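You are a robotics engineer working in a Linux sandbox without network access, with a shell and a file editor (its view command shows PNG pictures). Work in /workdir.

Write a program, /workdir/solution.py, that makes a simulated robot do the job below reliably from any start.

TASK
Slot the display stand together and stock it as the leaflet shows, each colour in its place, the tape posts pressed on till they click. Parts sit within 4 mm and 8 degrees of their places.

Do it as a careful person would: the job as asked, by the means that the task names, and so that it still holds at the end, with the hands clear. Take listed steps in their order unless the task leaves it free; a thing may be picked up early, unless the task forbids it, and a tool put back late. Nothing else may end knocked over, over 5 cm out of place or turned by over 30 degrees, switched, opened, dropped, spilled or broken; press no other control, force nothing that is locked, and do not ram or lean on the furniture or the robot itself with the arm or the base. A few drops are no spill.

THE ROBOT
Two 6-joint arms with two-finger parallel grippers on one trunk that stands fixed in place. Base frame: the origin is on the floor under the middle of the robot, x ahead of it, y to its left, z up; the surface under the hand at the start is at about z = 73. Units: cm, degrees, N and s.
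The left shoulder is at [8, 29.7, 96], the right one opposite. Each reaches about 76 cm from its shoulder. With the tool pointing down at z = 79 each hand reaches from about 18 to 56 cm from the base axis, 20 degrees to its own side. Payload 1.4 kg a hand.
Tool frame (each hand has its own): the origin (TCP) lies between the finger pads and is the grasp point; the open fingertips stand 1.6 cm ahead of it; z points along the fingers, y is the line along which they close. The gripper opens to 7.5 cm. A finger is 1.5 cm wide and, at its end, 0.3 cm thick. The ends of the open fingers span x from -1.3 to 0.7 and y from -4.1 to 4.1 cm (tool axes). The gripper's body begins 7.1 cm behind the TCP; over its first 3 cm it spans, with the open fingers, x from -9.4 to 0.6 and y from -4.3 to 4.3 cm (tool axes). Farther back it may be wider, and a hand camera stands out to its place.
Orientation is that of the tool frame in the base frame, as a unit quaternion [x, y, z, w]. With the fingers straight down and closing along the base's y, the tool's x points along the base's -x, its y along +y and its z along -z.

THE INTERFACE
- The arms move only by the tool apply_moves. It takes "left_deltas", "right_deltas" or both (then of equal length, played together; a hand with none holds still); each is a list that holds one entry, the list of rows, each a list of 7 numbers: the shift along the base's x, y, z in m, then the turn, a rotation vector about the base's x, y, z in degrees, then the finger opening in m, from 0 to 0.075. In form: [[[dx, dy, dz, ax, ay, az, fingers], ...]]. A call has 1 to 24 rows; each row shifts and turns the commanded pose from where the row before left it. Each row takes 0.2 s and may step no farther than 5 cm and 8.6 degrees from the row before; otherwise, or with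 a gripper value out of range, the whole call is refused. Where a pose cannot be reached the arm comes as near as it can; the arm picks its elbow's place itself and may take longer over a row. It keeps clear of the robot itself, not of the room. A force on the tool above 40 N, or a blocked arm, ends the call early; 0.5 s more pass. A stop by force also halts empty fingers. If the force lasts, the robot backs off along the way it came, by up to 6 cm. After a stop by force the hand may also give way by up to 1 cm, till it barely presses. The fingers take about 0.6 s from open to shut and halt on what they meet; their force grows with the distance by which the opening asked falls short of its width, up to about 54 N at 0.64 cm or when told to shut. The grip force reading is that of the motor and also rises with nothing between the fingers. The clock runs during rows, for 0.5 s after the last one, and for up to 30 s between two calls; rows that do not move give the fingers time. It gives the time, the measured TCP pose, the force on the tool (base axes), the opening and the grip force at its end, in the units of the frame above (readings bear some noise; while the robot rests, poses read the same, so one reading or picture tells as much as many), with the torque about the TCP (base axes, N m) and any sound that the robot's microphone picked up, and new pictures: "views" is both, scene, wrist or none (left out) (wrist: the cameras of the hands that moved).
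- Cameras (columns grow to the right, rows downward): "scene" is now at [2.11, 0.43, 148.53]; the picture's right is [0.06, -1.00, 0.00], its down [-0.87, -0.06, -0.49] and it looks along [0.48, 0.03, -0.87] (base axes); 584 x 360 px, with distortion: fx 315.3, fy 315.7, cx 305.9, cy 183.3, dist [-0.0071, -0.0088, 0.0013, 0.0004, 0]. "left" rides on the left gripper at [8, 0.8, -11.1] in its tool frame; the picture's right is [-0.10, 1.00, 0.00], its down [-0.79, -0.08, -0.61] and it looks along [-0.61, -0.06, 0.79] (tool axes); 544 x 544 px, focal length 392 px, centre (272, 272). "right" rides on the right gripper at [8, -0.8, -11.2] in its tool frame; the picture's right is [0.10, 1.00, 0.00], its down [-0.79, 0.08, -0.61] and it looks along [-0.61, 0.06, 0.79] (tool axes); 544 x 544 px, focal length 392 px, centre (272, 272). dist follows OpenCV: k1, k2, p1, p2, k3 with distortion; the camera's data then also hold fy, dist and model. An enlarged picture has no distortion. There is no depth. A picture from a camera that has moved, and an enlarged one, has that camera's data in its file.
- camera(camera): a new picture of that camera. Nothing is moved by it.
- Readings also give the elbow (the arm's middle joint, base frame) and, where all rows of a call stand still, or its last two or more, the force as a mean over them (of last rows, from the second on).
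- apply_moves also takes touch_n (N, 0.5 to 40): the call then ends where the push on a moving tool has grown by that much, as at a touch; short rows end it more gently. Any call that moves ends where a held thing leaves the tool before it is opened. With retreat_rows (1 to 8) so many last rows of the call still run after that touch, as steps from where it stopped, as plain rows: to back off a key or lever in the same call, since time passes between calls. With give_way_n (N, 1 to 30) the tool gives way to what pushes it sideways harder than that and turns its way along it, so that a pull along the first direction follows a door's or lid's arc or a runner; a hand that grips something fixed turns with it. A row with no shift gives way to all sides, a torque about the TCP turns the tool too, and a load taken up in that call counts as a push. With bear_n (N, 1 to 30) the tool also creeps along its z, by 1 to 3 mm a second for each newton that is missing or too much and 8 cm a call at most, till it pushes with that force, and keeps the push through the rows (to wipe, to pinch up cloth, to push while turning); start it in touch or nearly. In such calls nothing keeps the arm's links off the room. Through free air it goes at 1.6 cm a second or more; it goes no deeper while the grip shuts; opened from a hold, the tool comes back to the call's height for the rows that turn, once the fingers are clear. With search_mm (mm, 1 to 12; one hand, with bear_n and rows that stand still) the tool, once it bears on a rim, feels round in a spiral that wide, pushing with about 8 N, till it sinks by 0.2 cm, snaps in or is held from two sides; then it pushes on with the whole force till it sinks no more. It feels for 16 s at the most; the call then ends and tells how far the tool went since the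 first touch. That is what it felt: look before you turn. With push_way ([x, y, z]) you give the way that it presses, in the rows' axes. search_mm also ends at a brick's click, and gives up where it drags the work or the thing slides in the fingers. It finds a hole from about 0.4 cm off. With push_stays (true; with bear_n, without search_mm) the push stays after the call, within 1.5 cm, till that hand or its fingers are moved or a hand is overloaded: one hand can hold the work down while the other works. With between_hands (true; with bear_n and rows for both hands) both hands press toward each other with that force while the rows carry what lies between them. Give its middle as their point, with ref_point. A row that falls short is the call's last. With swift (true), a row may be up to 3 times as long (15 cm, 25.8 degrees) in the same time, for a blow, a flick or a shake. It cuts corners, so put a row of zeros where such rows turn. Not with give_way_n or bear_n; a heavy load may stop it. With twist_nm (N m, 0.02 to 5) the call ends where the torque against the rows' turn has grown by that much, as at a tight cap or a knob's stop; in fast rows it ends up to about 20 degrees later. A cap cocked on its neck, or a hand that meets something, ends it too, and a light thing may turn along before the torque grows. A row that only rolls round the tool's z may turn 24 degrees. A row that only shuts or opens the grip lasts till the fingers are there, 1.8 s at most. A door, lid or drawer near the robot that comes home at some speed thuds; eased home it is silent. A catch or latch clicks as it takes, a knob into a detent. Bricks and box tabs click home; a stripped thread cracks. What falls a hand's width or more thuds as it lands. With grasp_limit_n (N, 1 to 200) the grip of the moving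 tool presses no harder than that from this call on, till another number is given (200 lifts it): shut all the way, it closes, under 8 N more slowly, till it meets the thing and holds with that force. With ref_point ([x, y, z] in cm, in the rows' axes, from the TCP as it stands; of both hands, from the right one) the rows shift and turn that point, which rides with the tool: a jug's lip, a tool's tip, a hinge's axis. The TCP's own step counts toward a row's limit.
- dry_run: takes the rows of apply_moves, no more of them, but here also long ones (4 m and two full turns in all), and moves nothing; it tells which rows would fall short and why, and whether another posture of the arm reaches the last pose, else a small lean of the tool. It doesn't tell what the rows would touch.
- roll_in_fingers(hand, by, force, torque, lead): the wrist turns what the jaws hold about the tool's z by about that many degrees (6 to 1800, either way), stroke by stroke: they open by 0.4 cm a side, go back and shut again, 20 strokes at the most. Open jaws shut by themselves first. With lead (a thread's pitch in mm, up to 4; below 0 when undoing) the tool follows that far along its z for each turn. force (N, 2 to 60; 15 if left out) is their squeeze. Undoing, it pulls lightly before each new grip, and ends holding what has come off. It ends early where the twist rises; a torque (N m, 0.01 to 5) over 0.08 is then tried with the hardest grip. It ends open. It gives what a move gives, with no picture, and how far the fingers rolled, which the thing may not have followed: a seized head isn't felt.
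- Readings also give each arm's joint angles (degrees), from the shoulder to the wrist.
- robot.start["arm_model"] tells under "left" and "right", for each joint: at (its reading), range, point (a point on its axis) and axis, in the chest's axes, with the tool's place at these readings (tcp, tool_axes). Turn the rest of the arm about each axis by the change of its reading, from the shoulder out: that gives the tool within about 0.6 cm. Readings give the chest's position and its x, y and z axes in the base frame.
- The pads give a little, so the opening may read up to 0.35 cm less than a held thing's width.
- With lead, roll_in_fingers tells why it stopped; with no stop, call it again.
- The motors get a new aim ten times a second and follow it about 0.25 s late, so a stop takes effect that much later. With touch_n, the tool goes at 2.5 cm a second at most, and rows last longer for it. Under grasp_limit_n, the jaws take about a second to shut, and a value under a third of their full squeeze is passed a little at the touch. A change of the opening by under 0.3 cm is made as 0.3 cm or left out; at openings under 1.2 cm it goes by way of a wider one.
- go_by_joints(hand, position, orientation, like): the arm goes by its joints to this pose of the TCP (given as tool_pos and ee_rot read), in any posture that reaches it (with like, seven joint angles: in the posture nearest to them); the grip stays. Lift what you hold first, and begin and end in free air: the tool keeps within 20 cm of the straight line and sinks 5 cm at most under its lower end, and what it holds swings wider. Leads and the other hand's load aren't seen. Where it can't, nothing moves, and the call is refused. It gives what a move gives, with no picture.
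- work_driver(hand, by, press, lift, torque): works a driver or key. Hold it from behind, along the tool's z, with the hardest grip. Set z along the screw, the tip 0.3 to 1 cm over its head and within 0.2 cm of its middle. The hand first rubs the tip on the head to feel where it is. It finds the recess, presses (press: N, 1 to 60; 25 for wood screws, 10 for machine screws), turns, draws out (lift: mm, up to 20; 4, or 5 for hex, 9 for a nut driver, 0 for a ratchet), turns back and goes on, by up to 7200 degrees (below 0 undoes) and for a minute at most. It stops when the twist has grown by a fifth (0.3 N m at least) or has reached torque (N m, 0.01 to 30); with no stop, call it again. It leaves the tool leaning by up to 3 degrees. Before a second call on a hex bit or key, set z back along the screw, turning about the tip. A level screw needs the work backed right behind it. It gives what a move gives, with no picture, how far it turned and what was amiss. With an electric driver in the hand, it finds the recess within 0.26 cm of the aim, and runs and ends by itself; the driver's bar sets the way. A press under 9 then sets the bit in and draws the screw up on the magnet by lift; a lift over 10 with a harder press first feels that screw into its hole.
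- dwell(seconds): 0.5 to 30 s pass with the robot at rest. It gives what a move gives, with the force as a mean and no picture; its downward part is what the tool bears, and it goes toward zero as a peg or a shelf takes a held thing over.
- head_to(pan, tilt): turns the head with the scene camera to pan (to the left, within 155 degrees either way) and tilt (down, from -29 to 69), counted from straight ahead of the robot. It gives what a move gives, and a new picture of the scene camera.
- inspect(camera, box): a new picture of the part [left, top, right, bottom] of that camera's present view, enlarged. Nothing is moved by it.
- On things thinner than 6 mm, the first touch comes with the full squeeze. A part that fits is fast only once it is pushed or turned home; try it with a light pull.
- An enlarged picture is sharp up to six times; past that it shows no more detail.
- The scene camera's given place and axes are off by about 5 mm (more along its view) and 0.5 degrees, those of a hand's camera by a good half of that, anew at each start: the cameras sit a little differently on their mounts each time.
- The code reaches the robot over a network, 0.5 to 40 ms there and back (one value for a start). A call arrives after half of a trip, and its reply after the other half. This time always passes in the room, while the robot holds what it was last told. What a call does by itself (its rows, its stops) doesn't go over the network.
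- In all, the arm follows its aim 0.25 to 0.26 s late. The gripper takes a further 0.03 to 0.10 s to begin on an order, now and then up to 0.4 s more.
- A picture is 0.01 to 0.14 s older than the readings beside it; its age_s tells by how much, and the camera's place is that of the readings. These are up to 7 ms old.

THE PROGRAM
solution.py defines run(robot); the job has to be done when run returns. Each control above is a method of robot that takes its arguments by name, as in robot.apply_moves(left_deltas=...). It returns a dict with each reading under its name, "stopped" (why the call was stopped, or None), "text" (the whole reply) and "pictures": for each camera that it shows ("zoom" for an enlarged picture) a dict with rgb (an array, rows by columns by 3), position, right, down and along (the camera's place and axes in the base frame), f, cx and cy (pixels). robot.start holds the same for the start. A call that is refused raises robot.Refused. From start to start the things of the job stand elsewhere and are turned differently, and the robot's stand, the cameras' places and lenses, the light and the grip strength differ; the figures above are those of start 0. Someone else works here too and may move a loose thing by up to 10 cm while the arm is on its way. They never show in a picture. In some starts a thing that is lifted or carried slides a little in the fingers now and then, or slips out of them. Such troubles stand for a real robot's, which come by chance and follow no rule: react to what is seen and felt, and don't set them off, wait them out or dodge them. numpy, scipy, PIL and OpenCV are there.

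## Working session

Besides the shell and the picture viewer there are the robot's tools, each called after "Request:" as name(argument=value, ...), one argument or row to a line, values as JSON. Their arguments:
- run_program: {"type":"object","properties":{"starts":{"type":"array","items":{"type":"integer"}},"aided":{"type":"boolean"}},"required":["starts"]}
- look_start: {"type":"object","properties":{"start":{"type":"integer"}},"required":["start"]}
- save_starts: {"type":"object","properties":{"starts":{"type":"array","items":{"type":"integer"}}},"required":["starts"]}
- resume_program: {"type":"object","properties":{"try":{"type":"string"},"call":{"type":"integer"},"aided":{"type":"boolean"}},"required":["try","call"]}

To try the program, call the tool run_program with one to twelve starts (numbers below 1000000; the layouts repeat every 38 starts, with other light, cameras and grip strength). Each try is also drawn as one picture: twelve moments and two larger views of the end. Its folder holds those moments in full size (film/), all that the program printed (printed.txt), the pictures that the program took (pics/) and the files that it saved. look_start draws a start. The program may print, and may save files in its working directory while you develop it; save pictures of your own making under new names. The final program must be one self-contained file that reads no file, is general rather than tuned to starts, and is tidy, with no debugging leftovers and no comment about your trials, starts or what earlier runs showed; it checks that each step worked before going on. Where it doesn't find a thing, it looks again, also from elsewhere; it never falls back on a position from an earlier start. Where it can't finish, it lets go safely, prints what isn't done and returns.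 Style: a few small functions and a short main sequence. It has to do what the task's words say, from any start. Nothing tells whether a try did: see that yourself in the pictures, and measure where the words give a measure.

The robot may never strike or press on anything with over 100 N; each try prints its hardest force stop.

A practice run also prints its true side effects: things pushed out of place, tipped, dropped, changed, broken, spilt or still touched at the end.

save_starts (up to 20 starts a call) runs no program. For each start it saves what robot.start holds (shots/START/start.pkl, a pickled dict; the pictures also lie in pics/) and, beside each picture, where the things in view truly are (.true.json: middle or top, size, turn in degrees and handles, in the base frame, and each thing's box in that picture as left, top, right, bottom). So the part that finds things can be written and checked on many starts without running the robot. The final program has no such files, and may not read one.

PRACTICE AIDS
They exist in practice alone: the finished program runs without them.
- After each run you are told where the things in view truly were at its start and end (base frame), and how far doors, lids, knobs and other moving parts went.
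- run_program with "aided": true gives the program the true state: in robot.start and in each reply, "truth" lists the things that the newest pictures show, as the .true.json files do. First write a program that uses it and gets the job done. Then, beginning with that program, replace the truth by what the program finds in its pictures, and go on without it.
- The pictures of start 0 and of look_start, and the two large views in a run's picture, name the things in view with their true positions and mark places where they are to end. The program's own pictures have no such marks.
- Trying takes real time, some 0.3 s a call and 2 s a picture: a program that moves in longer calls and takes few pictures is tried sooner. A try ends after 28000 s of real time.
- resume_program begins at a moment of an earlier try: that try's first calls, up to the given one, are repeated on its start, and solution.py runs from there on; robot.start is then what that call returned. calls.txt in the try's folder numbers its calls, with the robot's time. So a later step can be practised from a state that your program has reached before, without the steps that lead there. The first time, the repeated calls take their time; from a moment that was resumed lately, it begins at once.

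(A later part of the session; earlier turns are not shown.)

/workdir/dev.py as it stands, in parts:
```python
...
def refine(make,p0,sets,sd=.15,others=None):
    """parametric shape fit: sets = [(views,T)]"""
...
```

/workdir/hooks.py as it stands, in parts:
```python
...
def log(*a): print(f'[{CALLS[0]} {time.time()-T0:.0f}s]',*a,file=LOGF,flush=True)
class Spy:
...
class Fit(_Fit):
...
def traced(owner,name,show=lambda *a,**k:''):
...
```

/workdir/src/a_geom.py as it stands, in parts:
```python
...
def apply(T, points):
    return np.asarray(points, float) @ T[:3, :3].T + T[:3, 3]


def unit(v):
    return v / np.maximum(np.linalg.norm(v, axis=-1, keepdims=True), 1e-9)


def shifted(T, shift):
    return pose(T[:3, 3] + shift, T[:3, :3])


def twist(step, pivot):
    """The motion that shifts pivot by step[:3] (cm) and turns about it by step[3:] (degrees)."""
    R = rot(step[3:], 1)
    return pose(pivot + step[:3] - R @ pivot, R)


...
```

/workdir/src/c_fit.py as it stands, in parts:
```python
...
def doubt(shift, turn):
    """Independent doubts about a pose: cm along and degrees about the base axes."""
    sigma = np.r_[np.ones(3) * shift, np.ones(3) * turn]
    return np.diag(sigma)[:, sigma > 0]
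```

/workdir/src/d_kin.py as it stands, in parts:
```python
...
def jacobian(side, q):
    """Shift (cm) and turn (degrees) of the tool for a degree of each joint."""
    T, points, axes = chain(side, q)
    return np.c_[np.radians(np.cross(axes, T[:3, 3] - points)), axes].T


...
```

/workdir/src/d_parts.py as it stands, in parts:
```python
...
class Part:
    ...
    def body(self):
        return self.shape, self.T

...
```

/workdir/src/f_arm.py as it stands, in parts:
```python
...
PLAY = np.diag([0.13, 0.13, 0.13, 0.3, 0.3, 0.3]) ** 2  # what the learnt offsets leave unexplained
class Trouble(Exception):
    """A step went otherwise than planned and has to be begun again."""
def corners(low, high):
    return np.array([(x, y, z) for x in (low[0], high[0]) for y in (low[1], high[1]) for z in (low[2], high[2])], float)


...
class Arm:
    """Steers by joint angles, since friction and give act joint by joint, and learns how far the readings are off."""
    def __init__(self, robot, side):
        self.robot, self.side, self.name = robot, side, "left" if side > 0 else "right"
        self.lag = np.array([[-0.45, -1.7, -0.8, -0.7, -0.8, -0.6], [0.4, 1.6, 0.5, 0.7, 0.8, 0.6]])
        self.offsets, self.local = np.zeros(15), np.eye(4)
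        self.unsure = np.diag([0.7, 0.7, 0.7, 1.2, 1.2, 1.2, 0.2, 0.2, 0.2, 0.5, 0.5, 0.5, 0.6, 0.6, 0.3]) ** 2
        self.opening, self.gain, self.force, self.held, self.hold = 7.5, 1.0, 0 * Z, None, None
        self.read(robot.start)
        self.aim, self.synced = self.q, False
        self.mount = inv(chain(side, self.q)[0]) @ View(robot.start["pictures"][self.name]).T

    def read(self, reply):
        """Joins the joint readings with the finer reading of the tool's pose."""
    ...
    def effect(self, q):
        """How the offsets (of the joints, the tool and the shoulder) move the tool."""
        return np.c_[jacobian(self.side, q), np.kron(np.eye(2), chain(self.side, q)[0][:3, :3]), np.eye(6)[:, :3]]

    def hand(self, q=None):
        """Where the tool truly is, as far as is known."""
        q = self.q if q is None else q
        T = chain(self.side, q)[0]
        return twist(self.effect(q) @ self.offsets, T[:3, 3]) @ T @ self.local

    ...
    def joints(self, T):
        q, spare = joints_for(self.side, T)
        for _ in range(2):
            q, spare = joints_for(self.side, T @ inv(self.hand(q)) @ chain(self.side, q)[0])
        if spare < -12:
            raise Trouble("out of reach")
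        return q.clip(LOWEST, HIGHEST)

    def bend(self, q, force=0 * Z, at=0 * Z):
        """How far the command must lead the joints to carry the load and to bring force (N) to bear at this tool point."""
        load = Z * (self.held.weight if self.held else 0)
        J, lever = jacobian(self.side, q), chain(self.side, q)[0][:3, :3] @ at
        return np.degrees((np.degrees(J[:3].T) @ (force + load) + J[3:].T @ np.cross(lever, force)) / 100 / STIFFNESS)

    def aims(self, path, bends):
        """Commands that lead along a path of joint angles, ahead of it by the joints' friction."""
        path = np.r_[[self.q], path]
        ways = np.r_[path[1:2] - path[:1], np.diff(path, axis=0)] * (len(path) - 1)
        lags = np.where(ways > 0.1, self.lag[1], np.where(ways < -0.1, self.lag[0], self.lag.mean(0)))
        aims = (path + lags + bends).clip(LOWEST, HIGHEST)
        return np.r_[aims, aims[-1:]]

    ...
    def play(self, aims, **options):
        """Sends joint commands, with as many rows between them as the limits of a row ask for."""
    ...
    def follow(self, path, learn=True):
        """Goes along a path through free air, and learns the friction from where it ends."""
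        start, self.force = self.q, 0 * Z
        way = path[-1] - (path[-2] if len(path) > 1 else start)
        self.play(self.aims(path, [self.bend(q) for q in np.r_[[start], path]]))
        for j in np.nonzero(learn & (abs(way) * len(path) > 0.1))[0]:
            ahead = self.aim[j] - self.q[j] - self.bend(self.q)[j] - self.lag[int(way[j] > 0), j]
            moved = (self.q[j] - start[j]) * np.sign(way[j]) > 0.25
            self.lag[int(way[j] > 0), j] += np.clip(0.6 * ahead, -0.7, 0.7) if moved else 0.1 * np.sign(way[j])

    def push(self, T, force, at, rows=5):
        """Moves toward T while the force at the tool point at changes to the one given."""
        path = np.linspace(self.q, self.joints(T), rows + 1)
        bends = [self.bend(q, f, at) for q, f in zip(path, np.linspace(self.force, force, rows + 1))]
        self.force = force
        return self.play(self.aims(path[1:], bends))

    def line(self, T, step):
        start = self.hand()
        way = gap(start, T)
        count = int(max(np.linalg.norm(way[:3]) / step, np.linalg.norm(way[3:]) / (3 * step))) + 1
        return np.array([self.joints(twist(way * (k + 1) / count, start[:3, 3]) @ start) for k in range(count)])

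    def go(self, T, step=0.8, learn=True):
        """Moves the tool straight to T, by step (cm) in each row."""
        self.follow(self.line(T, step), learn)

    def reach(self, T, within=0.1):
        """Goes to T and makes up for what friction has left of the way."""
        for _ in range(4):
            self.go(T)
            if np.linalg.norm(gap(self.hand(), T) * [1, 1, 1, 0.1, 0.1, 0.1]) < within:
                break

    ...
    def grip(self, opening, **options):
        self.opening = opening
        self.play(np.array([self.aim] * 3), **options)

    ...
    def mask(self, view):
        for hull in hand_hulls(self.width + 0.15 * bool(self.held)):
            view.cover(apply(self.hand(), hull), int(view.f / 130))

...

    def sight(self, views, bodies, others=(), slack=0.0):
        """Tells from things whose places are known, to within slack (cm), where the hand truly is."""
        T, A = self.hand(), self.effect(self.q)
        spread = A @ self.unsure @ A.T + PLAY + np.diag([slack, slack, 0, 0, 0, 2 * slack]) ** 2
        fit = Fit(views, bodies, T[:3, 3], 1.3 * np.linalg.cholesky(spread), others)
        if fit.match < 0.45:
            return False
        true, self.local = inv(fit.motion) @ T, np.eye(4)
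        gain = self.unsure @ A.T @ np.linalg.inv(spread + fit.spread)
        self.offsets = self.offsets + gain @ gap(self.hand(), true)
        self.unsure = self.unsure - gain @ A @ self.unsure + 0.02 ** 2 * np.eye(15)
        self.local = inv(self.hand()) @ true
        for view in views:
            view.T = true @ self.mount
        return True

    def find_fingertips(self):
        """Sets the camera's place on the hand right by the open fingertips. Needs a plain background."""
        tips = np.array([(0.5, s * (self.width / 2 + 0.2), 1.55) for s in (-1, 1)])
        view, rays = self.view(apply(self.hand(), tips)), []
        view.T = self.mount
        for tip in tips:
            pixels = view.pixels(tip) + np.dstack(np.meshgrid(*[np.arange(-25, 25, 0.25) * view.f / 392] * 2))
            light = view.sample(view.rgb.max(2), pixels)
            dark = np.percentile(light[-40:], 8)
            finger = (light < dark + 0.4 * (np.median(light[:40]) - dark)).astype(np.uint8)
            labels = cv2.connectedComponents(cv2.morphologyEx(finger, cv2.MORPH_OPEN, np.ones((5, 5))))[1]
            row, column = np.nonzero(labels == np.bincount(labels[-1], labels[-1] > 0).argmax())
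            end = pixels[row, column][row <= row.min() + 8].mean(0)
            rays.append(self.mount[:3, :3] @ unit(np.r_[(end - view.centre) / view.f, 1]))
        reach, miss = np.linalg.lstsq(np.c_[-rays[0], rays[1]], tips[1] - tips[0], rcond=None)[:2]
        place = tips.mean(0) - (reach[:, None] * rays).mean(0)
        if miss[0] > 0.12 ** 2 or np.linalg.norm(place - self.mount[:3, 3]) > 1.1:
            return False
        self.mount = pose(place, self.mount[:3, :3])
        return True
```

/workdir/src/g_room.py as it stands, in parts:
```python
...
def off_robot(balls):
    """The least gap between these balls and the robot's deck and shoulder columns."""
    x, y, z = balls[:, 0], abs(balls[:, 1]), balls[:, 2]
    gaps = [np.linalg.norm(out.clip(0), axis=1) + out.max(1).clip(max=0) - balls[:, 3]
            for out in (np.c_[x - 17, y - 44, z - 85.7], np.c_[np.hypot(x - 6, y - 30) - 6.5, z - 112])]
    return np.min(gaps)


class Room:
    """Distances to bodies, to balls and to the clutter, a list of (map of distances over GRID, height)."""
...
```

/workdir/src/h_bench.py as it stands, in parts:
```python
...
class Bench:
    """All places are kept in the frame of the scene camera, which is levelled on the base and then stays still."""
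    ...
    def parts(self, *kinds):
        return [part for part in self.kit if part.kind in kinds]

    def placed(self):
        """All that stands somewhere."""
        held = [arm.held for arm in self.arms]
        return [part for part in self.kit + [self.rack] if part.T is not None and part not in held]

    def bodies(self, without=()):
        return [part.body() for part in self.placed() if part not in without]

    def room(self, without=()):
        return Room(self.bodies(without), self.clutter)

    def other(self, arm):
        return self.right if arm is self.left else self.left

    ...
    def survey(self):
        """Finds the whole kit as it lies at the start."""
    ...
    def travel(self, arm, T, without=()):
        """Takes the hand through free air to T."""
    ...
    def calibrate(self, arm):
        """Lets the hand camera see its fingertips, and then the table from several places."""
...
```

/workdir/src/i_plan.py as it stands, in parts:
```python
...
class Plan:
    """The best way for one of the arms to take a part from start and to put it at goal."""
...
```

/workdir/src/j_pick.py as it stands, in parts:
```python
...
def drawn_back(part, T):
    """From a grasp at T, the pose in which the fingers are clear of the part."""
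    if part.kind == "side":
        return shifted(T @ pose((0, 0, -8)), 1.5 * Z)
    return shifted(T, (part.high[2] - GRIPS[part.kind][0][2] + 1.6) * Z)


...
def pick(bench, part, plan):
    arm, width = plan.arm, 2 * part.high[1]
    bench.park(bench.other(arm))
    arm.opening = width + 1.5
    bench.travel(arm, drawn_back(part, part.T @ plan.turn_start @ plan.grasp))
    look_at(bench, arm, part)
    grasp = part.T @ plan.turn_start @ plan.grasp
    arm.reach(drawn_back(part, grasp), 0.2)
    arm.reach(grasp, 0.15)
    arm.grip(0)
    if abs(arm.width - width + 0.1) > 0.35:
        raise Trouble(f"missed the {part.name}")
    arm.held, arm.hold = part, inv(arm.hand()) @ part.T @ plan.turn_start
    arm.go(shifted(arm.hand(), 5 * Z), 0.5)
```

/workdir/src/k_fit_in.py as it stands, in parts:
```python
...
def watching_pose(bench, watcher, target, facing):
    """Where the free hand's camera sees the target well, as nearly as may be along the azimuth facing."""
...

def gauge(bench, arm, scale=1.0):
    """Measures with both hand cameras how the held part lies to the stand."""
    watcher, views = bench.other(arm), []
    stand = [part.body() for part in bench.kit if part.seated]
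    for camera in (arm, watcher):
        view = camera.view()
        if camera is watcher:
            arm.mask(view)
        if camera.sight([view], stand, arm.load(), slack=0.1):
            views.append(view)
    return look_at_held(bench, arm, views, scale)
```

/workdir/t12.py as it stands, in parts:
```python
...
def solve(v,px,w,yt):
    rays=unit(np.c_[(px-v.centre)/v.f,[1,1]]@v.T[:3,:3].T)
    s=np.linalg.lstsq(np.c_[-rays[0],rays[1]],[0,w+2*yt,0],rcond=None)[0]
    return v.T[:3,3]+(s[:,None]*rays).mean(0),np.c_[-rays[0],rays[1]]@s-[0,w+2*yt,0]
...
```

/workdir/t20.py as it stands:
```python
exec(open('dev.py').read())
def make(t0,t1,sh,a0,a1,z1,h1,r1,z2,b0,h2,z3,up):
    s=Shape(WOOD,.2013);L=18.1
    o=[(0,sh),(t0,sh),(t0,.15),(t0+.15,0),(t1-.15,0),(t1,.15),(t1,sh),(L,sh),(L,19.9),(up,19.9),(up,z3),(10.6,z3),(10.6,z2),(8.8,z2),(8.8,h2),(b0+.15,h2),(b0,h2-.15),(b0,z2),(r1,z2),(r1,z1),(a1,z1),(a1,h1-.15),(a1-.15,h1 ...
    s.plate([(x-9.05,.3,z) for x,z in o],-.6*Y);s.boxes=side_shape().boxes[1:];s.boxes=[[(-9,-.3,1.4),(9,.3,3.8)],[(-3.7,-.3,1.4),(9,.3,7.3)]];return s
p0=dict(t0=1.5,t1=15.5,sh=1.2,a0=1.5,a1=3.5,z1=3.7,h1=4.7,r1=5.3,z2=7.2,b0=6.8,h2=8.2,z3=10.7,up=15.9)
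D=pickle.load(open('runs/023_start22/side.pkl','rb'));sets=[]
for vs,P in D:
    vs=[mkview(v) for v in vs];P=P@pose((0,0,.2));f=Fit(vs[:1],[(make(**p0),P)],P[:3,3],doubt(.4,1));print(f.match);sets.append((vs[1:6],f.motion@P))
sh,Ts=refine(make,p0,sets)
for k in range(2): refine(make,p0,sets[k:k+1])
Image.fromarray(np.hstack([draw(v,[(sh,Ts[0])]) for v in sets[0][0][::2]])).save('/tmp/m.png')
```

Request:
run_program(
  starts=[19,22],
)

```text
start 19: the program crashed; ended at 109 s after 63 calls; force stops 0; side effects: fs side1 is still touched; picture: runs/024_start19/film.png
truly, at the start (base frame, cm): stand base middle [46.5, -0.5, 73.9], turned -90.0 degrees; stepped side middle [47.9, 29.7, 83.5], turned -85.0 degrees; stepped side middle [48.3, 24.7, 83.5], turned -85.0 degrees; header sign middle [48.2, 19.7, 76.4], turned 5.0 degrees; stand shelf middle [46.2, -26.0, 73.5], turned 0.0 degrees; stand shelf middle [46.2, -34.0, 73.5], turned 0.0 degrees; stand shelf middle [46.2, -18.0, 74.0], turned 0.0 degrees; washi tape roll middle [24.2, -23.8, 73.7], turned -100.0 degrees; flower stamp middle [32.2, 3.6, 74.2], turned -119.0 degrees; washi tape roll middle [28.7, -33.7, 73.7], turned -59.0 degrees; flower stamp middle [25.1, 2.8, 74.2], turned 69.0 degrees; washi tape roll middle [31.8, -2.7, 73.7], turned 168.0 degrees; flower stamp middle [30.0, 18.6, 74.2], turned 79.0 degrees; glitter jar middle [28.3, -11.3, 74.9], turned 34.0 degrees; glitter jar middle [34.4, 30.5, 74.9], turned 14.0 degrees; glitter jar middle [24.2, 9.6, 74.9], turned 33.0 degrees
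truly, at the end (base frame, cm): stand base middle [46.5, -0.5, 73.9], turned -90.0 degrees; stepped side middle [47.9, 29.7, 83.5], turned -85.0 degrees; stepped side middle [49.0, -9.7, 84.7], turned -88.0 degrees; header sign middle [48.2, 19.7, 76.4], turned 5.0 degrees; stand shelf middle [46.2, -26.0, 73.5], turned 0.0 degrees; stand shelf middle [46.2, -34.0, 73.5], turned 0.0 degrees; stand shelf middle [46.2, -18.0, 74.0], turned 0.0 degrees; washi tape roll middle [24.2, -23.8, 73.7], turned -100.0 degrees; flower stamp middle [32.2, 3.6, 74.2], turned -119.0 degrees; washi tape roll middle [28.7, -33.7, 73.7], turned -59.0 degrees; flower stamp middle [25.1, 2.8, 74.2], turned 69.0 degrees; washi tape roll middle [31.8, -2.7, 73.7], turned 168.0 degrees; flower stamp middle [30.0, 18.6, 74.2], turned 79.0 degrees; glitter jar middle [28.3, -11.3, 74.9], turned 34.0 degrees; glitter jar middle [24.2, 9.6, 74.9], turned 33.0 degrees; glitter jar middle [26.6, 28.9, 74.9], turned 110.0 degrees
Traceback (most recent call last):
  File "solution.py", line 25, in run
    a.push(at(0,0,0,0,0),0*Z,0*Z);gauge(b,a);st('seen ')
                                             ~~^^^^^^^^^
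  File "solution.py", line 14, in st
    P=inv(S)@a.hand()@a.hold;log(n,apply(P,lead)-lead,gap(np.eye(4),P)[3:],'F',np.array(LAST['r']['left_wrist_force']))
                                                                                        ~~~~~~~~~^^^^^^^^^^^^^^^^^^^^
KeyError: 'left_wrist_force'

start 22: the program crashed; ended at 108 s after 64 calls; force stops 0; side effects: fs side1 is still touched; picture: runs/024_start22/film.png
truly, at the start (base frame, cm): stand base middle [46.5, 4.5, 73.9], turned -90.0 degrees; stepped side middle [55.7, 32.4, 83.5], turned -96.0 degrees; stepped side middle [55.2, 27.4, 83.5], turned -96.0 degrees; header sign middle [54.2, 22.5, 76.4], turned -6.0 degrees; stand shelf middle [46.2, -21.0, 73.5], turned 0.0 degrees; stand shelf middle [46.0, -28.7, 73.5], turned -4.0 degrees; stand shelf middle [44.9, -13.0, 74.0], turned 2.0 degrees; washi tape roll middle [29.4, -18.5, 73.7], turned 8.0 degrees; flower stamp middle [28.7, 5.8, 74.2], turned -146.0 degrees; washi tape roll middle [25.7, -33.5, 73.7], turned -145.0 degrees; flower stamp middle [25.9, 32.2, 74.2], turned 21.0 degrees; washi tape roll middle [23.4, -8.3, 73.7], turned 138.0 degrees; flower stamp middle [27.9, 24.8, 74.2], turned 130.0 degrees; glitter jar middle [32.3, 18.3, 74.9], turned -28.0 degrees; glitter jar middle [35.2, 23.4, 74.9], turned 103.0 degrees; glitter jar middle [30.5, -1.7, 74.9], turned -176.0 degrees
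truly, at the end (base frame, cm): stand base middle [46.6, 4.6, 73.9], turned -90.0 degrees; stepped side middle [55.7, 32.4, 83.5], turned -96.0 degrees; stepped side middle [47.2, -4.9, 83.6], turned -90.0 degrees; header sign middle [54.2, 22.5, 76.4], turned -6.0 degrees; stand shelf middle [46.2, -21.0, 73.5], turned 0.0 degrees; stand shelf middle [46.0, -28.7, 73.5], turned -4.0 degrees; stand shelf middle [44.9, -13.0, 74.0], turned 2.0 degrees; washi tape roll middle [29.4, -18.5, 73.7], turned 8.0 degrees; flower stamp middle [28.7, 5.8, 74.2], turned -146.0 degrees; washi tape roll middle [25.7, -33.5, 73.7], turned -145.0 degrees; flower stamp middle [25.9, 32.2, 74.2], turned 21.0 degrees; washi tape roll middle [23.4, -8.3, 73.7], turned 138.0 degrees; flower stamp middle [27.9, 24.8, 74.2], turned 130.0 degrees; glitter jar middle [32.3, 18.3, 74.9], turned -28.0 degrees; glitter jar middle [30.5, -1.7, 74.9], turned -176.0 degrees; glitter jar middle [26.5, 12.5, 74.9], turned 144.0 degrees
Traceback (most recent call last):
  File "solution.py", line 25, in run
    a.push(at(0,0,0,0,0),0*Z,0*Z);gauge(b,a);st('seen ')
                                             ~~^^^^^^^^^
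  File "solution.py", line 14, in st
    P=inv(S)@a.hand()@a.hold;log(n,apply(P,lead)-lead,gap(np.eye(4),P)[3:],'F',np.array(LAST['r']['left_wrist_force']))
                                                                                        ~~~~~~~~~^^^^^^^^^^^^^^^^^^^^
KeyError: 'left_wrist_force'
```

```bash
cd /workdir && for s in 19 22; do sed -n '/width/,$p' runs/024_start$s/log.txt | grep -v sight | cut -c1-110; done
```

```text
[39 34s] width 0.54
[39 35s]   route left [[50.0, 25.0, 92.0], [43.0, -5.0, 90.0], [49.0, -9.0, 82.0]] short -0.1 0.5s
[45 40s]   route right [[40.0, -25.0, 92.0]] short -0.1 0.0s
[50 46s]   fit14 look_at_held m=0.73 n=179 move [ 0.17 -0.03  0.05 -0.56 -0.19 -0.79] sd [0.01 0.01 0.02 0.17 
[54 48s] start [-0.08 -0.18  2.01] [-2.01  3.86  0.05] F [-6.6  7.4 -0.9]
[55 49s] touch [-0.11 -0.11  1.22] [-1.62  3.59  0.26] F [ 1.8 -2.6  5.5]
[56 51s] sweep [0.38 0.71 1.3 ] [-1.13  3.31  0.35] F [ 7.7 -9.9  1.1]
[57 53s] sink  [0.12 1.38 1.14] [2.16 3.45 1.07] F [-8.4 11.7  4.2]
[58 54s] end   [1.61 0.2  1.32] [-0.9   0.68  1.32] F [ 6.5 -6.2  0.3]
[59 55s] level [ 1.9  -0.04  1.6 ] [-1.84 -2.27  1.39] F [ 9.  -6.8  2.8]
[60 56s] press [ 1.67 -0.07  1.2 ] [-1.71 -2.02  1.16] F [ 5.6 -3.  11.1]
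[63 58s]   fit17 look_at_held m=0.69 n=176 move [ 0.16 -0.   -0.02  0.33  1.5   0.19] sd [0.01 0.01 0.02 0.21 
[43 38s] width 0.55
[43 39s]   route left [[50.0, 28.0, 93.0], [44.0, -1.0, 91.0], [49.0, -5.0, 83.0]] short -0.1 0.8s
[48 44s]   route right [[41.0, -18.0, 88.0]] short -0.1 0.0s
[52 48s]   fit14 look_at_held m=0.75 n=202 move [ 0.39  0.11  0.04 -0.11 -0.01 -0.03] sd [0.01 0.01 0.01 0.14 
[55 50s] start [-0.23 -0.24  1.75] [-1.98  3.99 -0.17] F [-5.   5.  -2.5]
[56 51s] touch [-0.6  -0.02  0.63] [-1.57  4.75 -0.04] F [-0.5 -0.5  2.5]
[57 52s] sweep [-0.62  0.25  0.4 ] [-1.55  4.66 -0.04] F [ 3.9 -6.9 -1.3]
[58 54s] sink  [-0.82  0.05  0.23] [-0.01  4.97 -0.24] F [-8.6  8.4  2.7]
[59 55s] end   [0.2  0.14 0.45] [-0.26  2.86  0.26] F [ 4.5 -6.5  0.2]
[60 56s] level [ 0.05 -0.06  0.27] [-0.42  0.21  0.03] F [ 6.  -7.1 -0.2]
[61 57s] press [-0.01  0.1  -0.07] [ 0.48 -0.3   0.11] F [ 0.5 -2.3 10. ]
[64 59s]   fit17 look_at_held m=0.65 n=164 move [ 0.13 -0.03 -0.07 -0.17 -0.34 -0.16] sd [0.01 0.01 0.02 0.14 
```

```bash
cd /workdir && python3 - <<'E'
s=open('src/f_arm.py').read()
a=s.index('    def push(');b=s.index('    def line(')
s=s[:a]+'''    def push(self, at, *stages):
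        """Works in touch. Each stage is a pose, a force at the tool point at, and the rows it takes to get there."""
        down = np.linalg.solve(jacobian(self.side, self.q), np.r_[-Z, 0, 0, 0])
        lag = self.lag.mean(0) + np.ptp(self.lag, axis=0) / 2 * (down / 0.3).clip(-1, 1)
        q, aims = self.q, []
        for T, force, rows in stages:
            path = np.linspace(q, self.joints(T), rows + 1)[1:]
            aims += [q + lag + self.bend(q, f, at) for q, f in zip(path, np.linspace(self.force, force, rows + 1)[1:])]
            q, self.force = path[-1], force
        return self.play(np.clip(aims + aims[-1:], LOWEST, HIGHEST))

'''+s[b:]
open('src/f_arm.py','w').write(s)
E
cat > solution.py <<'E'
exec(compile(open('/workdir/hooks.py').read(),'hooks','exec'))
def run(robot):
    b=Bench(Spy(robot));log('survey',b.survey())
    for a in b.arms: log('cal',b.calibrate(a),a.offsets,a.mount[:3,3])
    part=b.kit[1];S=b.base.T@part.seat
    plan=Plan(b.arms,part,part.T,S,b.room(),Room([b.base.body(),(part.shape,S)],b.clutter));a=plan.arm;w=b.other(a)
    pick(b,part,plan);log('width',a.width)
    T=shifted(S,3.2*Z)@inv(a.hold)
    b.travel(a,T);a.reach(T)
    b.travel(w,watching_pose(b,w,apply(S,(0,0,3)),70))
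    lead=np.array([6.8,.3,0])
    def at(x,y,z,roll,pitch): return S@twist(np.array([x,y,z,roll,pitch,0.]),lead)@inv(a.hold)
    def st(n):
        P=inv(S)@a.hand()@a.hold;log(n,apply(P,lead)-lead,gap(np.eye(4),P)[3:])
    def push(*st): a.push(apply(a.hold,lead),*[(T,S[:3,:3]@np.array(f,float),r) for T,f,r in st])
    for k in range(5):
        a.go(at(0,0,2.3,0,0),.4,False);gauge(b,a)
        a.reach(at(-.25,-.25,2.0,-2,4),.12);st('start')
        push((at(-.25,-.25,1.1,-2,4),(0,0,0),4),(at(-.25,-.25,1.1,-2,4),(0,0,-3.5),3));st('touch')
        push((at(-.25,-.1,1.0,-2,4),(0,2.2,-4),10));st('sweep')
        push((at(-.25,0,.6,0,4),(0,.3,-4),5));st('sink ')
        if apply(inv(S)@a.hand()@a.hold,lead)[2]>.95: continue
        push((at(0,0,.5,0,3),(2,0,-3),5));st('end  ')
        push((at(0,0,.3,0,0),(.5,0,-3),6));st('level')
        a.push(0*Z,(at(0,0,0,0,0),-7*Z,4));st('press')
        a.push(0*Z,(at(0,0,0,0,0),-1*Z,4));gauge(b,a);st('seen ')
E
```

```text
(no output)
```

Request:
run_program(
  starts=[19,22],
)

```text
start 19: the program ran to its end; ended at 162 s after 102 calls; force stops 0; side effects: fs side1 is still touched; picture: runs/025_start19/film.png
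truly, at the start (base frame, cm): stand base middle [46.5, -0.5, 73.9], turned -90.0 degrees; stepped side middle [47.9, 29.7, 83.5], turned -85.0 degrees; stepped side middle [48.3, 24.7, 83.5], turned -85.0 degrees; header sign middle [48.2, 19.7, 76.4], turned 5.0 degrees; stand shelf middle [46.2, -26.0, 73.5], turned 0.0 degrees; stand shelf middle [46.2, -34.0, 73.5], turned 0.0 degrees; stand shelf middle [46.2, -18.0, 74.0], turned 0.0 degrees; washi tape roll middle [24.2, -23.8, 73.7], turned -100.0 degrees; flower stamp middle [32.2, 3.6, 74.2], turned -119.0 degrees; washi tape roll middle [28.7, -33.7, 73.7], turned -59.0 degrees; flower stamp middle [25.1, 2.8, 74.2], turned 69.0 degrees; washi tape roll middle [31.8, -2.7, 73.7], turned 168.0 degrees; flower stamp middle [30.0, 18.6, 74.2], turned 79.0 degrees; glitter jar middle [28.3, -11.3, 74.9], turned 34.0 degrees; glitter jar middle [34.4, 30.5, 74.9], turned 14.0 degrees; glitter jar middle [24.2, 9.6, 74.9], turned 33.0 degrees
truly, at the end (base frame, cm): stand base middle [46.5, -0.5, 73.9], turned -90.0 degrees; stepped side middle [47.9, 29.7, 83.5], turned -85.0 degrees; stepped side middle [47.7, -10.3, 85.1], turned -89.0 degrees; header sign middle [48.2, 19.7, 76.4], turned 5.0 degrees; stand shelf middle [46.2, -26.0, 73.5], turned 0.0 degrees; stand shelf middle [46.2, -34.0, 73.5], turned 0.0 degrees; stand shelf middle [46.2, -18.0, 74.0], turned 0.0 degrees; washi tape roll middle [24.2, -23.8, 73.7], turned -100.0 degrees; flower stamp middle [32.2, 3.6, 74.2], turned -119.0 degrees; washi tape roll middle [28.7, -33.7, 73.7], turned -59.0 degrees; flower stamp middle [25.1, 2.8, 74.2], turned 69.0 degrees; washi tape roll middle [31.8, -2.7, 73.7], turned 168.0 degrees;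 flower stamp middle [30.0, 18.6, 74.2], turned 79.0 degrees; glitter jar middle [28.3, -11.3, 74.9], turned 34.0 degrees; glitter jar middle [34.4, 30.5, 74.9], turned 14.0 degrees; glitter jar middle [24.2, 9.6, 74.9], turned 33.0 degrees

start 22: the program ran to its end; ended at 177 s after 118 calls; force stops 0; side effects: fs side1 is still touched; picture: runs/025_start22/film.png
truly, at the start (base frame, cm): stand base middle [46.5, 4.5, 73.9], turned -90.0 degrees; stepped side middle [55.7, 32.4, 83.5], turned -96.0 degrees; stepped side middle [55.2, 27.4, 83.5], turned -96.0 degrees; header sign middle [54.2, 22.5, 76.4], turned -6.0 degrees; stand shelf middle [46.2, -21.0, 73.5], turned 0.0 degrees; stand shelf middle [46.0, -28.7, 73.5], turned -4.0 degrees; stand shelf middle [44.9, -13.0, 74.0], turned 2.0 degrees; washi tape roll middle [29.4, -18.5, 73.7], turned 8.0 degrees; flower stamp middle [28.7, 5.8, 74.2], turned -146.0 degrees; washi tape roll middle [25.7, -33.5, 73.7], turned -145.0 degrees; flower stamp middle [25.9, 32.2, 74.2], turned 21.0 degrees; washi tape roll middle [23.4, -8.3, 73.7], turned 138.0 degrees; flower stamp middle [27.9, 24.8, 74.2], turned 130.0 degrees; glitter jar middle [32.3, 18.3, 74.9], turned -28.0 degrees; glitter jar middle [35.2, 23.4, 74.9], turned 103.0 degrees; glitter jar middle [30.5, -1.7, 74.9], turned -176.0 degrees
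truly, at the end (base frame, cm): stand base middle [46.5, 4.6, 73.9], turned -90.0 degrees; stepped side middle [55.7, 32.4, 83.5], turned -96.0 degrees; stepped side middle [47.7, -5.3, 84.7], turned -89.0 degrees; header sign middle [54.2, 22.5, 76.4], turned -6.0 degrees; stand shelf middle [46.2, -21.0, 73.5], turned 0.0 degrees; stand shelf middle [46.0, -28.7, 73.5], turned -4.0 degrees; stand shelf middle [44.9, -13.0, 74.0], turned 2.0 degrees; washi tape roll middle [29.4, -18.5, 73.7], turned 8.0 degrees; flower stamp middle [28.7, 5.8, 74.2], turned -146.0 degrees; washi tape roll middle [25.7, -33.5, 73.7], turned -145.0 degrees; flower stamp middle [25.9, 32.2, 74.2], turned 21.0 degrees; washi tape roll middle [23.4, -8.3, 73.7], turned 138.0 degrees; flower stamp middle [27.9, 24.8, 74.2], turned 130.0 degrees; glitter jar middle [32.3, 18.3, 74.9], turned -28.0 degrees; glitter jar middle [30.5, -1.7, 74.9], turned -176.0 degrees; glitter jar middle [26.5, 12.5, 74.9], turned 144.0 degrees
```

```bash
cd /workdir && for s in 19 22; do sed -n '/width/,$p' runs/025_start$s/log.txt | grep -v -E 'fit|route' | cut -d']' -f2- | awk '{printf "%s%s", $0, (/sink|seen/?"\n":" |")}' | tr -s ' '; done
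```

```text
 width 0.54 | start [-0.2 -0.25 2.12] [-2.07 3.96 0. ] | touch [-0.58 -0.1 0.25] [-1.78 4.99 -0.16] | sweep [-0.48 0.16 0.14] [-1.31 4.73 -0.07] | sink [-0.52 -0.07 0.12] [-0.38 4.78 -0.03]
 end [-0.22 -0.06 0.22] [-0.53 4.26 -0.03] | level [ 0.02 -0.06 -0.02] [0.46 0.47 0.03] | press [-0.04 -0.06 -0.09] [ 0.28 0.24 -0.08] | seen [ 0.08 -0.06 0.29] [ 0.79 -1.34 -0.19]
 start [-0.45 -0.2 1.57] [-1.61 4.44 -0.09] | touch [-0.3 -0.45 1.07] [-2.04 4.01 -0.26] | sweep [-0.17 -0.22 1.04] [-1.8 3.67 -0.06] | sink [-0.13 -0.35 1.03] [-1.1 4.03 -0.05]
 start [-0.2 -0.27 2.07] [-2.1 3.88 -0.03] | touch [-0.21 -0.3 1.05] [-1.99 3.99 -0.12] | sweep [-0.03 -0.01 1.04] [-1.68 3.71 0.12] | sink [-0.11 -0.23 1.04] [-0.75 3.59 0.11]
 start [-0.16 -0.25 2. ] [-2.12 4.07 -0.06] | touch [-0.28 -0.43 1.1 ] [-2.13 4.05 -0.32] | sweep [-0.06 -0.1 1.04] [-1.77 3.76 -0.04] | sink [-0.08 -0.33 1.06] [-0.97 3.92 -0.12]
 start [-0.56 -0.1 2.02] [-1.67 4.39 0.19] | touch [-0.37 -0.3 1.04] [-1.87 4.11 0.11] | sweep [-0.1 -0.04 1.01] [-1.64 3.45 0.43] | sink [-0.09 -0.23 0.99] [-0.75 3.7 0.39]
 width 0.55 | start [-0.15 -0.23 2.02] [-2.14 3.65 0.03] | touch [-0.48 -0.19 1.14] [-1.72 4.18 -0.17] | sweep [-0.34 0.06 1.12] [-1.5 4.08 0.05] | sink [-0.39 -0.1 1.1 ] [-0.55 4.02 -0.14]
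 start [-0.19 -0.19 1.74] [-1.77 4.14 -0.16] | touch [-0.48 -0.28 0.95] [-1.66 4.4 -0.39] | sweep [-0.32 0.05 0.9 ] [-1.38 4.23 -0.12] | sink [-0.42 -0.2 0.9 ] [-0.78 4.47 -0.29]
 end [ 0.23 -0.09 0.98] [-0.82 3.35 0.11] | level [ 0.17 -0.16 0.98] [-0.07 -0.08 -0.02] | press [ 0.07 -0.2 0.85] [ 0. 0.03 -0.11] | seen [ 0.15 -0.4 1.3 ] [ 0.04 -0.25 -0.19]
 start [-0.4 -0.34 1.9 ] [-1.86 4.05 -0.15] | touch [-0.37 -0.2 0.96] [-1.8 4.28 -0.02] | sweep [-0.27 0.07 0.9 ] [-1.49 4.17 0.15] | sink [-0.73 0.1 -0.11] [-0.33 5.08 -0.01]
 end [-0.47 0.21 -0.04] [-0.36 4.79 0.12] | level [-0.32 -0.06 0.13] [-0.77 1.82 -0.1 ] | press [-0.35 -0.06 0.02] [-0.64 1.38 -0.15] | seen [-0.29 0.02 0.29] [-0.74 3.97 -0.08]
 start [-0.36 -0.27 2.01] [-1.81 4.21 -0.11] | touch [-0.43 -0.29 0.95] [-1.82 4.24 -0.14] | sweep [-0.34 -0.07 0.89] [-1.52 4.16 -0.02] | sink [-0.33 -0.23 0.91] [-0.88 4.33 -0.06]
 end [ 0.3 -0.21 0.98] [-0.74 2.96 0.24] | level [ 1.15 -0.66 1.07] [-1.93 -1.13 0.5 ] | press [ 1.13 -0.67 0.95] [-2.1 -1.38 0.41] | seen [ 1.2 -0.73 1.29] [-2.5 -0.26 0.55]
 start [-0.27 -0.19 2.02] [-1.83 4.1 0.01] | touch [-0.4 -0.16 0.86] [-1.78 4.3 -0.02] | sweep [-0.3 0.06 0.83] [-1.48 4.17 0.1 ] | sink [-0.36 -0.11 0.8 ] [-0.7 4.26 0.07]
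 end [ 0.26 -0.15 0.94] [-0.86 3.01 0.36] | level [ 0.59 -0.45 0.94] [-1.01 -0.53 0.33] | press [ 0.53 -0.49 0.84] [-1.04 -0.65 0.13] | seen [ 0.62 -0.53 1.31] [-0.79 -0.32 0.43]
```

```bash
cd /workdir
python3 - <<'E'
s=open('src/f_arm.py').read()
a=s.index('    def bend(');b=s.index('    def aims(')
s=s[:a]+'''    def bend(self, q, wrench=np.zeros(6)):
        """How far the command must lead the joints to carry the load and to bring this force (N) and torque (N cm) to bear."""
        load = np.r_[0, 0, self.held.weight if self.held else 0, 0, 0, 0]
        return np.degrees(jacobian(self.side, q).T @ ((wrench + load) * np.repeat([np.degrees(1), 1], 3)) / 100 / STIFFNESS)

'''+s[b:]
s=s.replace("start, self.force = self.q, 0 * Z","start, self.wrench = self.q, np.zeros(6)")
s=s.replace("self.opening, self.gain, self.force, self.held, self.hold = 7.5, 1.0, 0 * Z, None, None","self.opening, self.gain, self.wrench, self.held, self.hold = 7.5, 1.0, np.zeros(6), None, None")
a=s.index('    def push(');b=s.index('    def line(')
s=s[:a]+'''    def push(self, T, forces=(), rows=4):
        """Works in touch: goes toward T, ever ready to sink, and brings forces to bear, each given with its point."""
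        down = np.linalg.solve(jacobian(self.side, self.q), np.r_[-Z, 0, 0, 0])
        lag = self.lag.mean(0) + np.ptp(self.lag, axis=0) / 2 * (down / 0.3).clip(-1, 1)
        wrench = sum((np.r_[force, np.cross(point - self.hand()[:3, 3], force)] for point, force in forces), np.zeros(6))
        steps = zip(np.linspace(self.q, self.joints(T), rows + 1), np.linspace(self.wrench, wrench, rows + 1))
        aims, self.wrench = [q + lag + self.bend(q, load) for q, load in steps], wrench
        return self.play(np.clip(aims[1:] + aims[-1:], LOWEST, HIGHEST))

'''+s[b:]
a=s.index('    def sight(');b=s.index('    def find_fingertips(')
s=s[:a]+'''    def sight(self, views, bodies, others=(), slack=0.0):
        """Tells from things whose places are known, to within slack (cm), where the hand truly is."""
        T, A = self.hand(), self.effect(self.q)
        spread = A @ self.unsure @ A.T + PLAY + np.diag([slack, slack, slack, slack, slack, 2 * slack]) ** 2
        fit = Fit(views, bodies, T[:3, 3], 1.3 * np.linalg.cholesky(spread), others)
        if fit.match < 0.45:
            return False
        true, self.local = inv(fit.motion) @ T, np.eye(4)
        if not slack:
            gain = self.unsure @ A.T @ np.linalg.inv(spread + fit.spread)
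            self.offsets = self.offsets + gain @ gap(self.hand(), true)
            self.unsure = self.unsure - gain @ A @ self.unsure + 0.02 ** 2 * np.eye(15)
        self.local = inv(self.hand()) @ true
        for view in views:
            view.T = true @ self.mount
        return True

'''+s[b:]
open('src/f_arm.py','w').write(s)
s=open('src/j_pick.py').read()
s=s.replace("inv(arm.hand()) @ part.T @ plan.turn_start\n","inv(arm.hand()) @ part.T @ plan.turn_start @ inv(plan.turn_goal)\n")
s+='''

def let_go(bench, arm):
    part = arm.held
    part.T = arm.hand() @ arm.hold
    arm.push(arm.hand(), rows=3)
    arm.held = None
    arm.grip(2 * part.high[1] + (0.8 if part.kind in SMALL else 1.5))
    arm.go(drawn_back(part, arm.hand()), 0.5, learn=False)
'''
open('src/j_pick.py','w').write(s)
s=open('src/k_fit_in.py').read()
s=s[:s.index('def gauge')]+'''def mates(bench, part):
    """The points at which a part joins the stand, each with the part that takes it."""
    right, left, white, pink, yellow = bench.kit[1:6]
    if part.kind == "side":
        return [(6.8 * X, bench.base), (-6.8 * X, bench.base)]
    if part.kind in ("shelf", "header"):
        return [(apply(inv(part.seat), side.seat[:3, 3]) * X, side) for side in (right, left)]
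    if part.kind == "roll":
        return [(0 * X, bench.parts("post")[bench.parts("roll").index(part)])]
    return [(0 * X, {"post": yellow, "jar": pink, "stamp": white}[part.kind])]


def give(host):
    """How a part of the stand may have moved in its joints: pivot and doubt."""
    if host.kind == "side":
        return apply(host.T, 0.6 * Z), np.kron(np.eye(2), host.T[:3, :3]) @ doubt([0.04, 0.04, 0.02], [1.5, 0, 0.1])
    return host.T[:3, 3], doubt([0.06, 0.25, 0.04], [0.1, 0.3, 0.2 * bool(host.period)])


class Joining:
    """Works the held part into its seat, by what the two hand cameras show."""

    def __init__(self, bench, arm):
        self.bench, self.arm, self.part = bench, arm, arm.held
        self.points, self.hosts = zip(*mates(bench, self.part))

    def targets(self):
        return np.array([apply(host.T @ inv(host.seat) @ self.part.seat, p) for p, host in zip(self.points, self.hosts)])

    def places(self):
        return apply(self.arm.hand() @ self.arm.hold, self.points)

    def hand_for(self, height, tilt=0 * Z):
        """The hand's pose with the part that high over its seat, tilted about its first point."""
        T, targets = self.bench.base.T @ self.part.seat, self.targets()
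        T = shifted(T, (targets - apply(T, self.points)).mean(0))
        return twist(np.r_[height * Z, T[:3, :3] @ tilt], targets[0]) @ T @ inv(self.arm.hold)

    def gauge(self):
        """Measures how far each point is from its seat."""
        bench, arm, views = self.bench, self.arm, []
        stand = [part for part in bench.kit if part.seated]
        for camera in (arm, bench.other(arm)):
            view = camera.view(self.targets() + corners([-4] * 3, [4] * 3) if self.part.kind in SMALL else None)
            arm.mask(view)
            if camera.sight([view], [part.body() for part in stand], arm.load(), slack=0.2):
                views.append(view)
        for host in set(self.hosts) - {bench.base}:
            fit = Fit(views, [host.body()], *give(host), bench.bodies([host]) + arm.load())
            host.T = fit.motion @ host.T if fit.match > 0.45 else host.T
        if not look_at_held(bench, arm, views) and not look_at_held(bench, arm, views, 2.5):
            raise Trouble(f"can't see the {self.part.name} in the hand")
        return self.places() - self.targets()

    def forces(self, down, sideways):
        return [(place, side - down * Z / len(sideways)) for place, side in zip(self.places(), sideways)]

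    def sink(self, count, tilt, down=4.0):
        """Bears down for as long as the part gives way."""
        for _ in range(6):
            before = self.places()[:count, 2].mean()
            height = max(0, before - self.targets()[0, 2] - 0.4)
            self.arm.push(self.hand_for(height, tilt), self.forces(down, np.zeros((count, 3))))
            if self.places()[:count, 2].mean() > before - 0.3:
                break

    def slide(self, errors, stuck):
        """Pushes the stuck points toward their seats, harder and harder, till one drops or has gone past."""
        errors = errors * [1, 1, 0]
        if self.part.kind in ("side", "shelf"):
            along = self.bench.base.T[:3, 0]
            errors -= np.outer((errors @ along).clip(-0.08, 0.08), along)
        ways, start = -unit(errors) * stuck[:, None], self.places()
        allowed = np.linalg.norm(errors, axis=1) + (0.15 if self.part.kind in SMALL else 0.5)
        for force in np.arange(1.4, 5.7, 0.7):
            self.arm.push(self.arm.hand(), self.forces(3.5, force * ways / stuck.sum()))
            moved = (self.places() - start)[:len(ways)]
            if moved[stuck, 2].min() < -0.25 or ((moved * ways).sum(1) - 0.07 * force > allowed).any():
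                break

    def work_in(self, count, tilt, height):
        """Sinks and slides till the first count points are within height of their seats."""
        for _ in range(6):
            self.sink(count, tilt)
            errors = self.gauge()[:count]
            stuck = errors[:, 2] > max(height, errors[:, 2].max() - 0.2)
            if not stuck.any():
                return True
            if np.linalg.norm(errors[:, :2], axis=1).max() > 1.2:
                break
            self.slide(errors, stuck)
        return False


RIMS = {"side": 1.26, "shelf": 1.0, "header": 3.8, "post": 1.0, "roll": 2.6, "jar": 0.6, "stamp": 0.6}


def fit_in(bench, arm):
    part, joining, watcher = arm.held, Joining(bench, arm), bench.other(arm)
    rim, tilt = RIMS[part.kind], np.array([0, 3.0, 0]) * (part.kind == "side")
    bench.travel(arm, joining.hand_for(rim + 2))
    facing = -70 * watcher.side if part.kind == "side" else -(60 if part.kind in SMALL else 15) * watcher.side
    bench.travel(watcher, watching_pose(bench, watcher, joining.targets().mean(0) + rim * Z, facing))
    for _ in range(3):
        arm.go(joining.hand_for(rim + 1.5), 0.4, learn=False)
        joining.gauge()
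        arm.reach(joining.hand_for(rim + 0.7, tilt), 0.12)
        arm.push(joining.hand_for(rim - 0.1, tilt))
        if (not tilt.any() or joining.work_in(1, tilt, 0.9)) and joining.work_in(len(joining.points), 0 * Z, 0.2):
            return
    raise Trouble(f"the {part.name} won't go in")
'''
open('src/k_fit_in.py','w').write(s)
s=open('hooks.py').read()
s+='''def showg(r,j):
    P=j.arm.hand()@j.arm.hold;return f"{r.round(2).tolist()} rot {gap(j.bench.base.T@j.part.seat,P)[3:]} "+' '.join(f"{h.name}{gap(j.bench.base.T@h.seat,h.T)[[1,3]]}" for h in set(j.hosts) if h.kind!='base')
def quiet(owner,name,show):
    f=getattr(owner,name)
    def g(*a,**k):
        n=CALLS[0];r=f(*a,**k);log('<',name,CALLS[0]-n,show(r,*a,**k));return r
    setattr(owner,name,g)
quiet(Joining,'gauge',showg)
quiet(Joining,'slide',lambda r,j,*a:(j.places()-j.targets()).round(2).tolist())
quiet(Joining,'sink',lambda r,j,*a,**k:(j.places()-j.targets()).round(2).tolist())
for n in('pick','fit_in','let_go'): traced(globals(),n)
KEEP=[]
_lah=look_at_held
def look_at_held(bench,arm,views,scale=1.0):
    r=_lah(bench,arm,views,scale)
    if os.path.exists('/workdir/KEEP'):
        pickle.dump(([{k:(x.clip(0,255).astype(np.uint8) if k=='rgb' else x) for k,x in v.__dict__.items() if k!='smooth'} for v in views],arm.held.name,arm.hand()@arm.hold,{p.name:p.T for p in bench.placed()}),open(f'fit/{NFIT[0]:03d}.pkl','wb'))
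    return r
'''
open('hooks.py','w').write(s)
E
touch KEEP
cat > solution.py <<'E'
exec(compile(open('/workdir/hooks.py').read(),'hooks','exec'))
def run(robot):
    b=Bench(Spy(robot));log('survey',b.survey())
    for a in b.arms: log('cal',b.calibrate(a),a.offsets,a.mount[:3,3])
    for part in b.kit[1:6]:
        S=b.base.T@part.seat
        plan=Plan(b.arms,part,part.T,S,b.room(),Room(b.bodies([part])+[(part.shape,S)],b.clutter));a=plan.arm
        log('PLAN',part.name,a.name,plan.worth,np.degrees(np.arccos(-plan.grasp[2,2])))
        pick(b,part,plan);log('width',a.width)
        fit_in(b,a);let_go(b,a);part.seated=True
E
cat > lg.sh <<'E'
#!/bin/bash
# usage: lg.sh rundir [from-pattern]
sed -n "/${2:-PLAN}/,\$p" $1/log.txt | grep -v -E '  fit[0-9]|route' | sed -E 's/^\[([0-9]+) [0-9]+s\]/\1/' | tr -s ' ' | cut -c1-${3:-170}
E
chmod +x lg.sh
```

```text
(no output)
```

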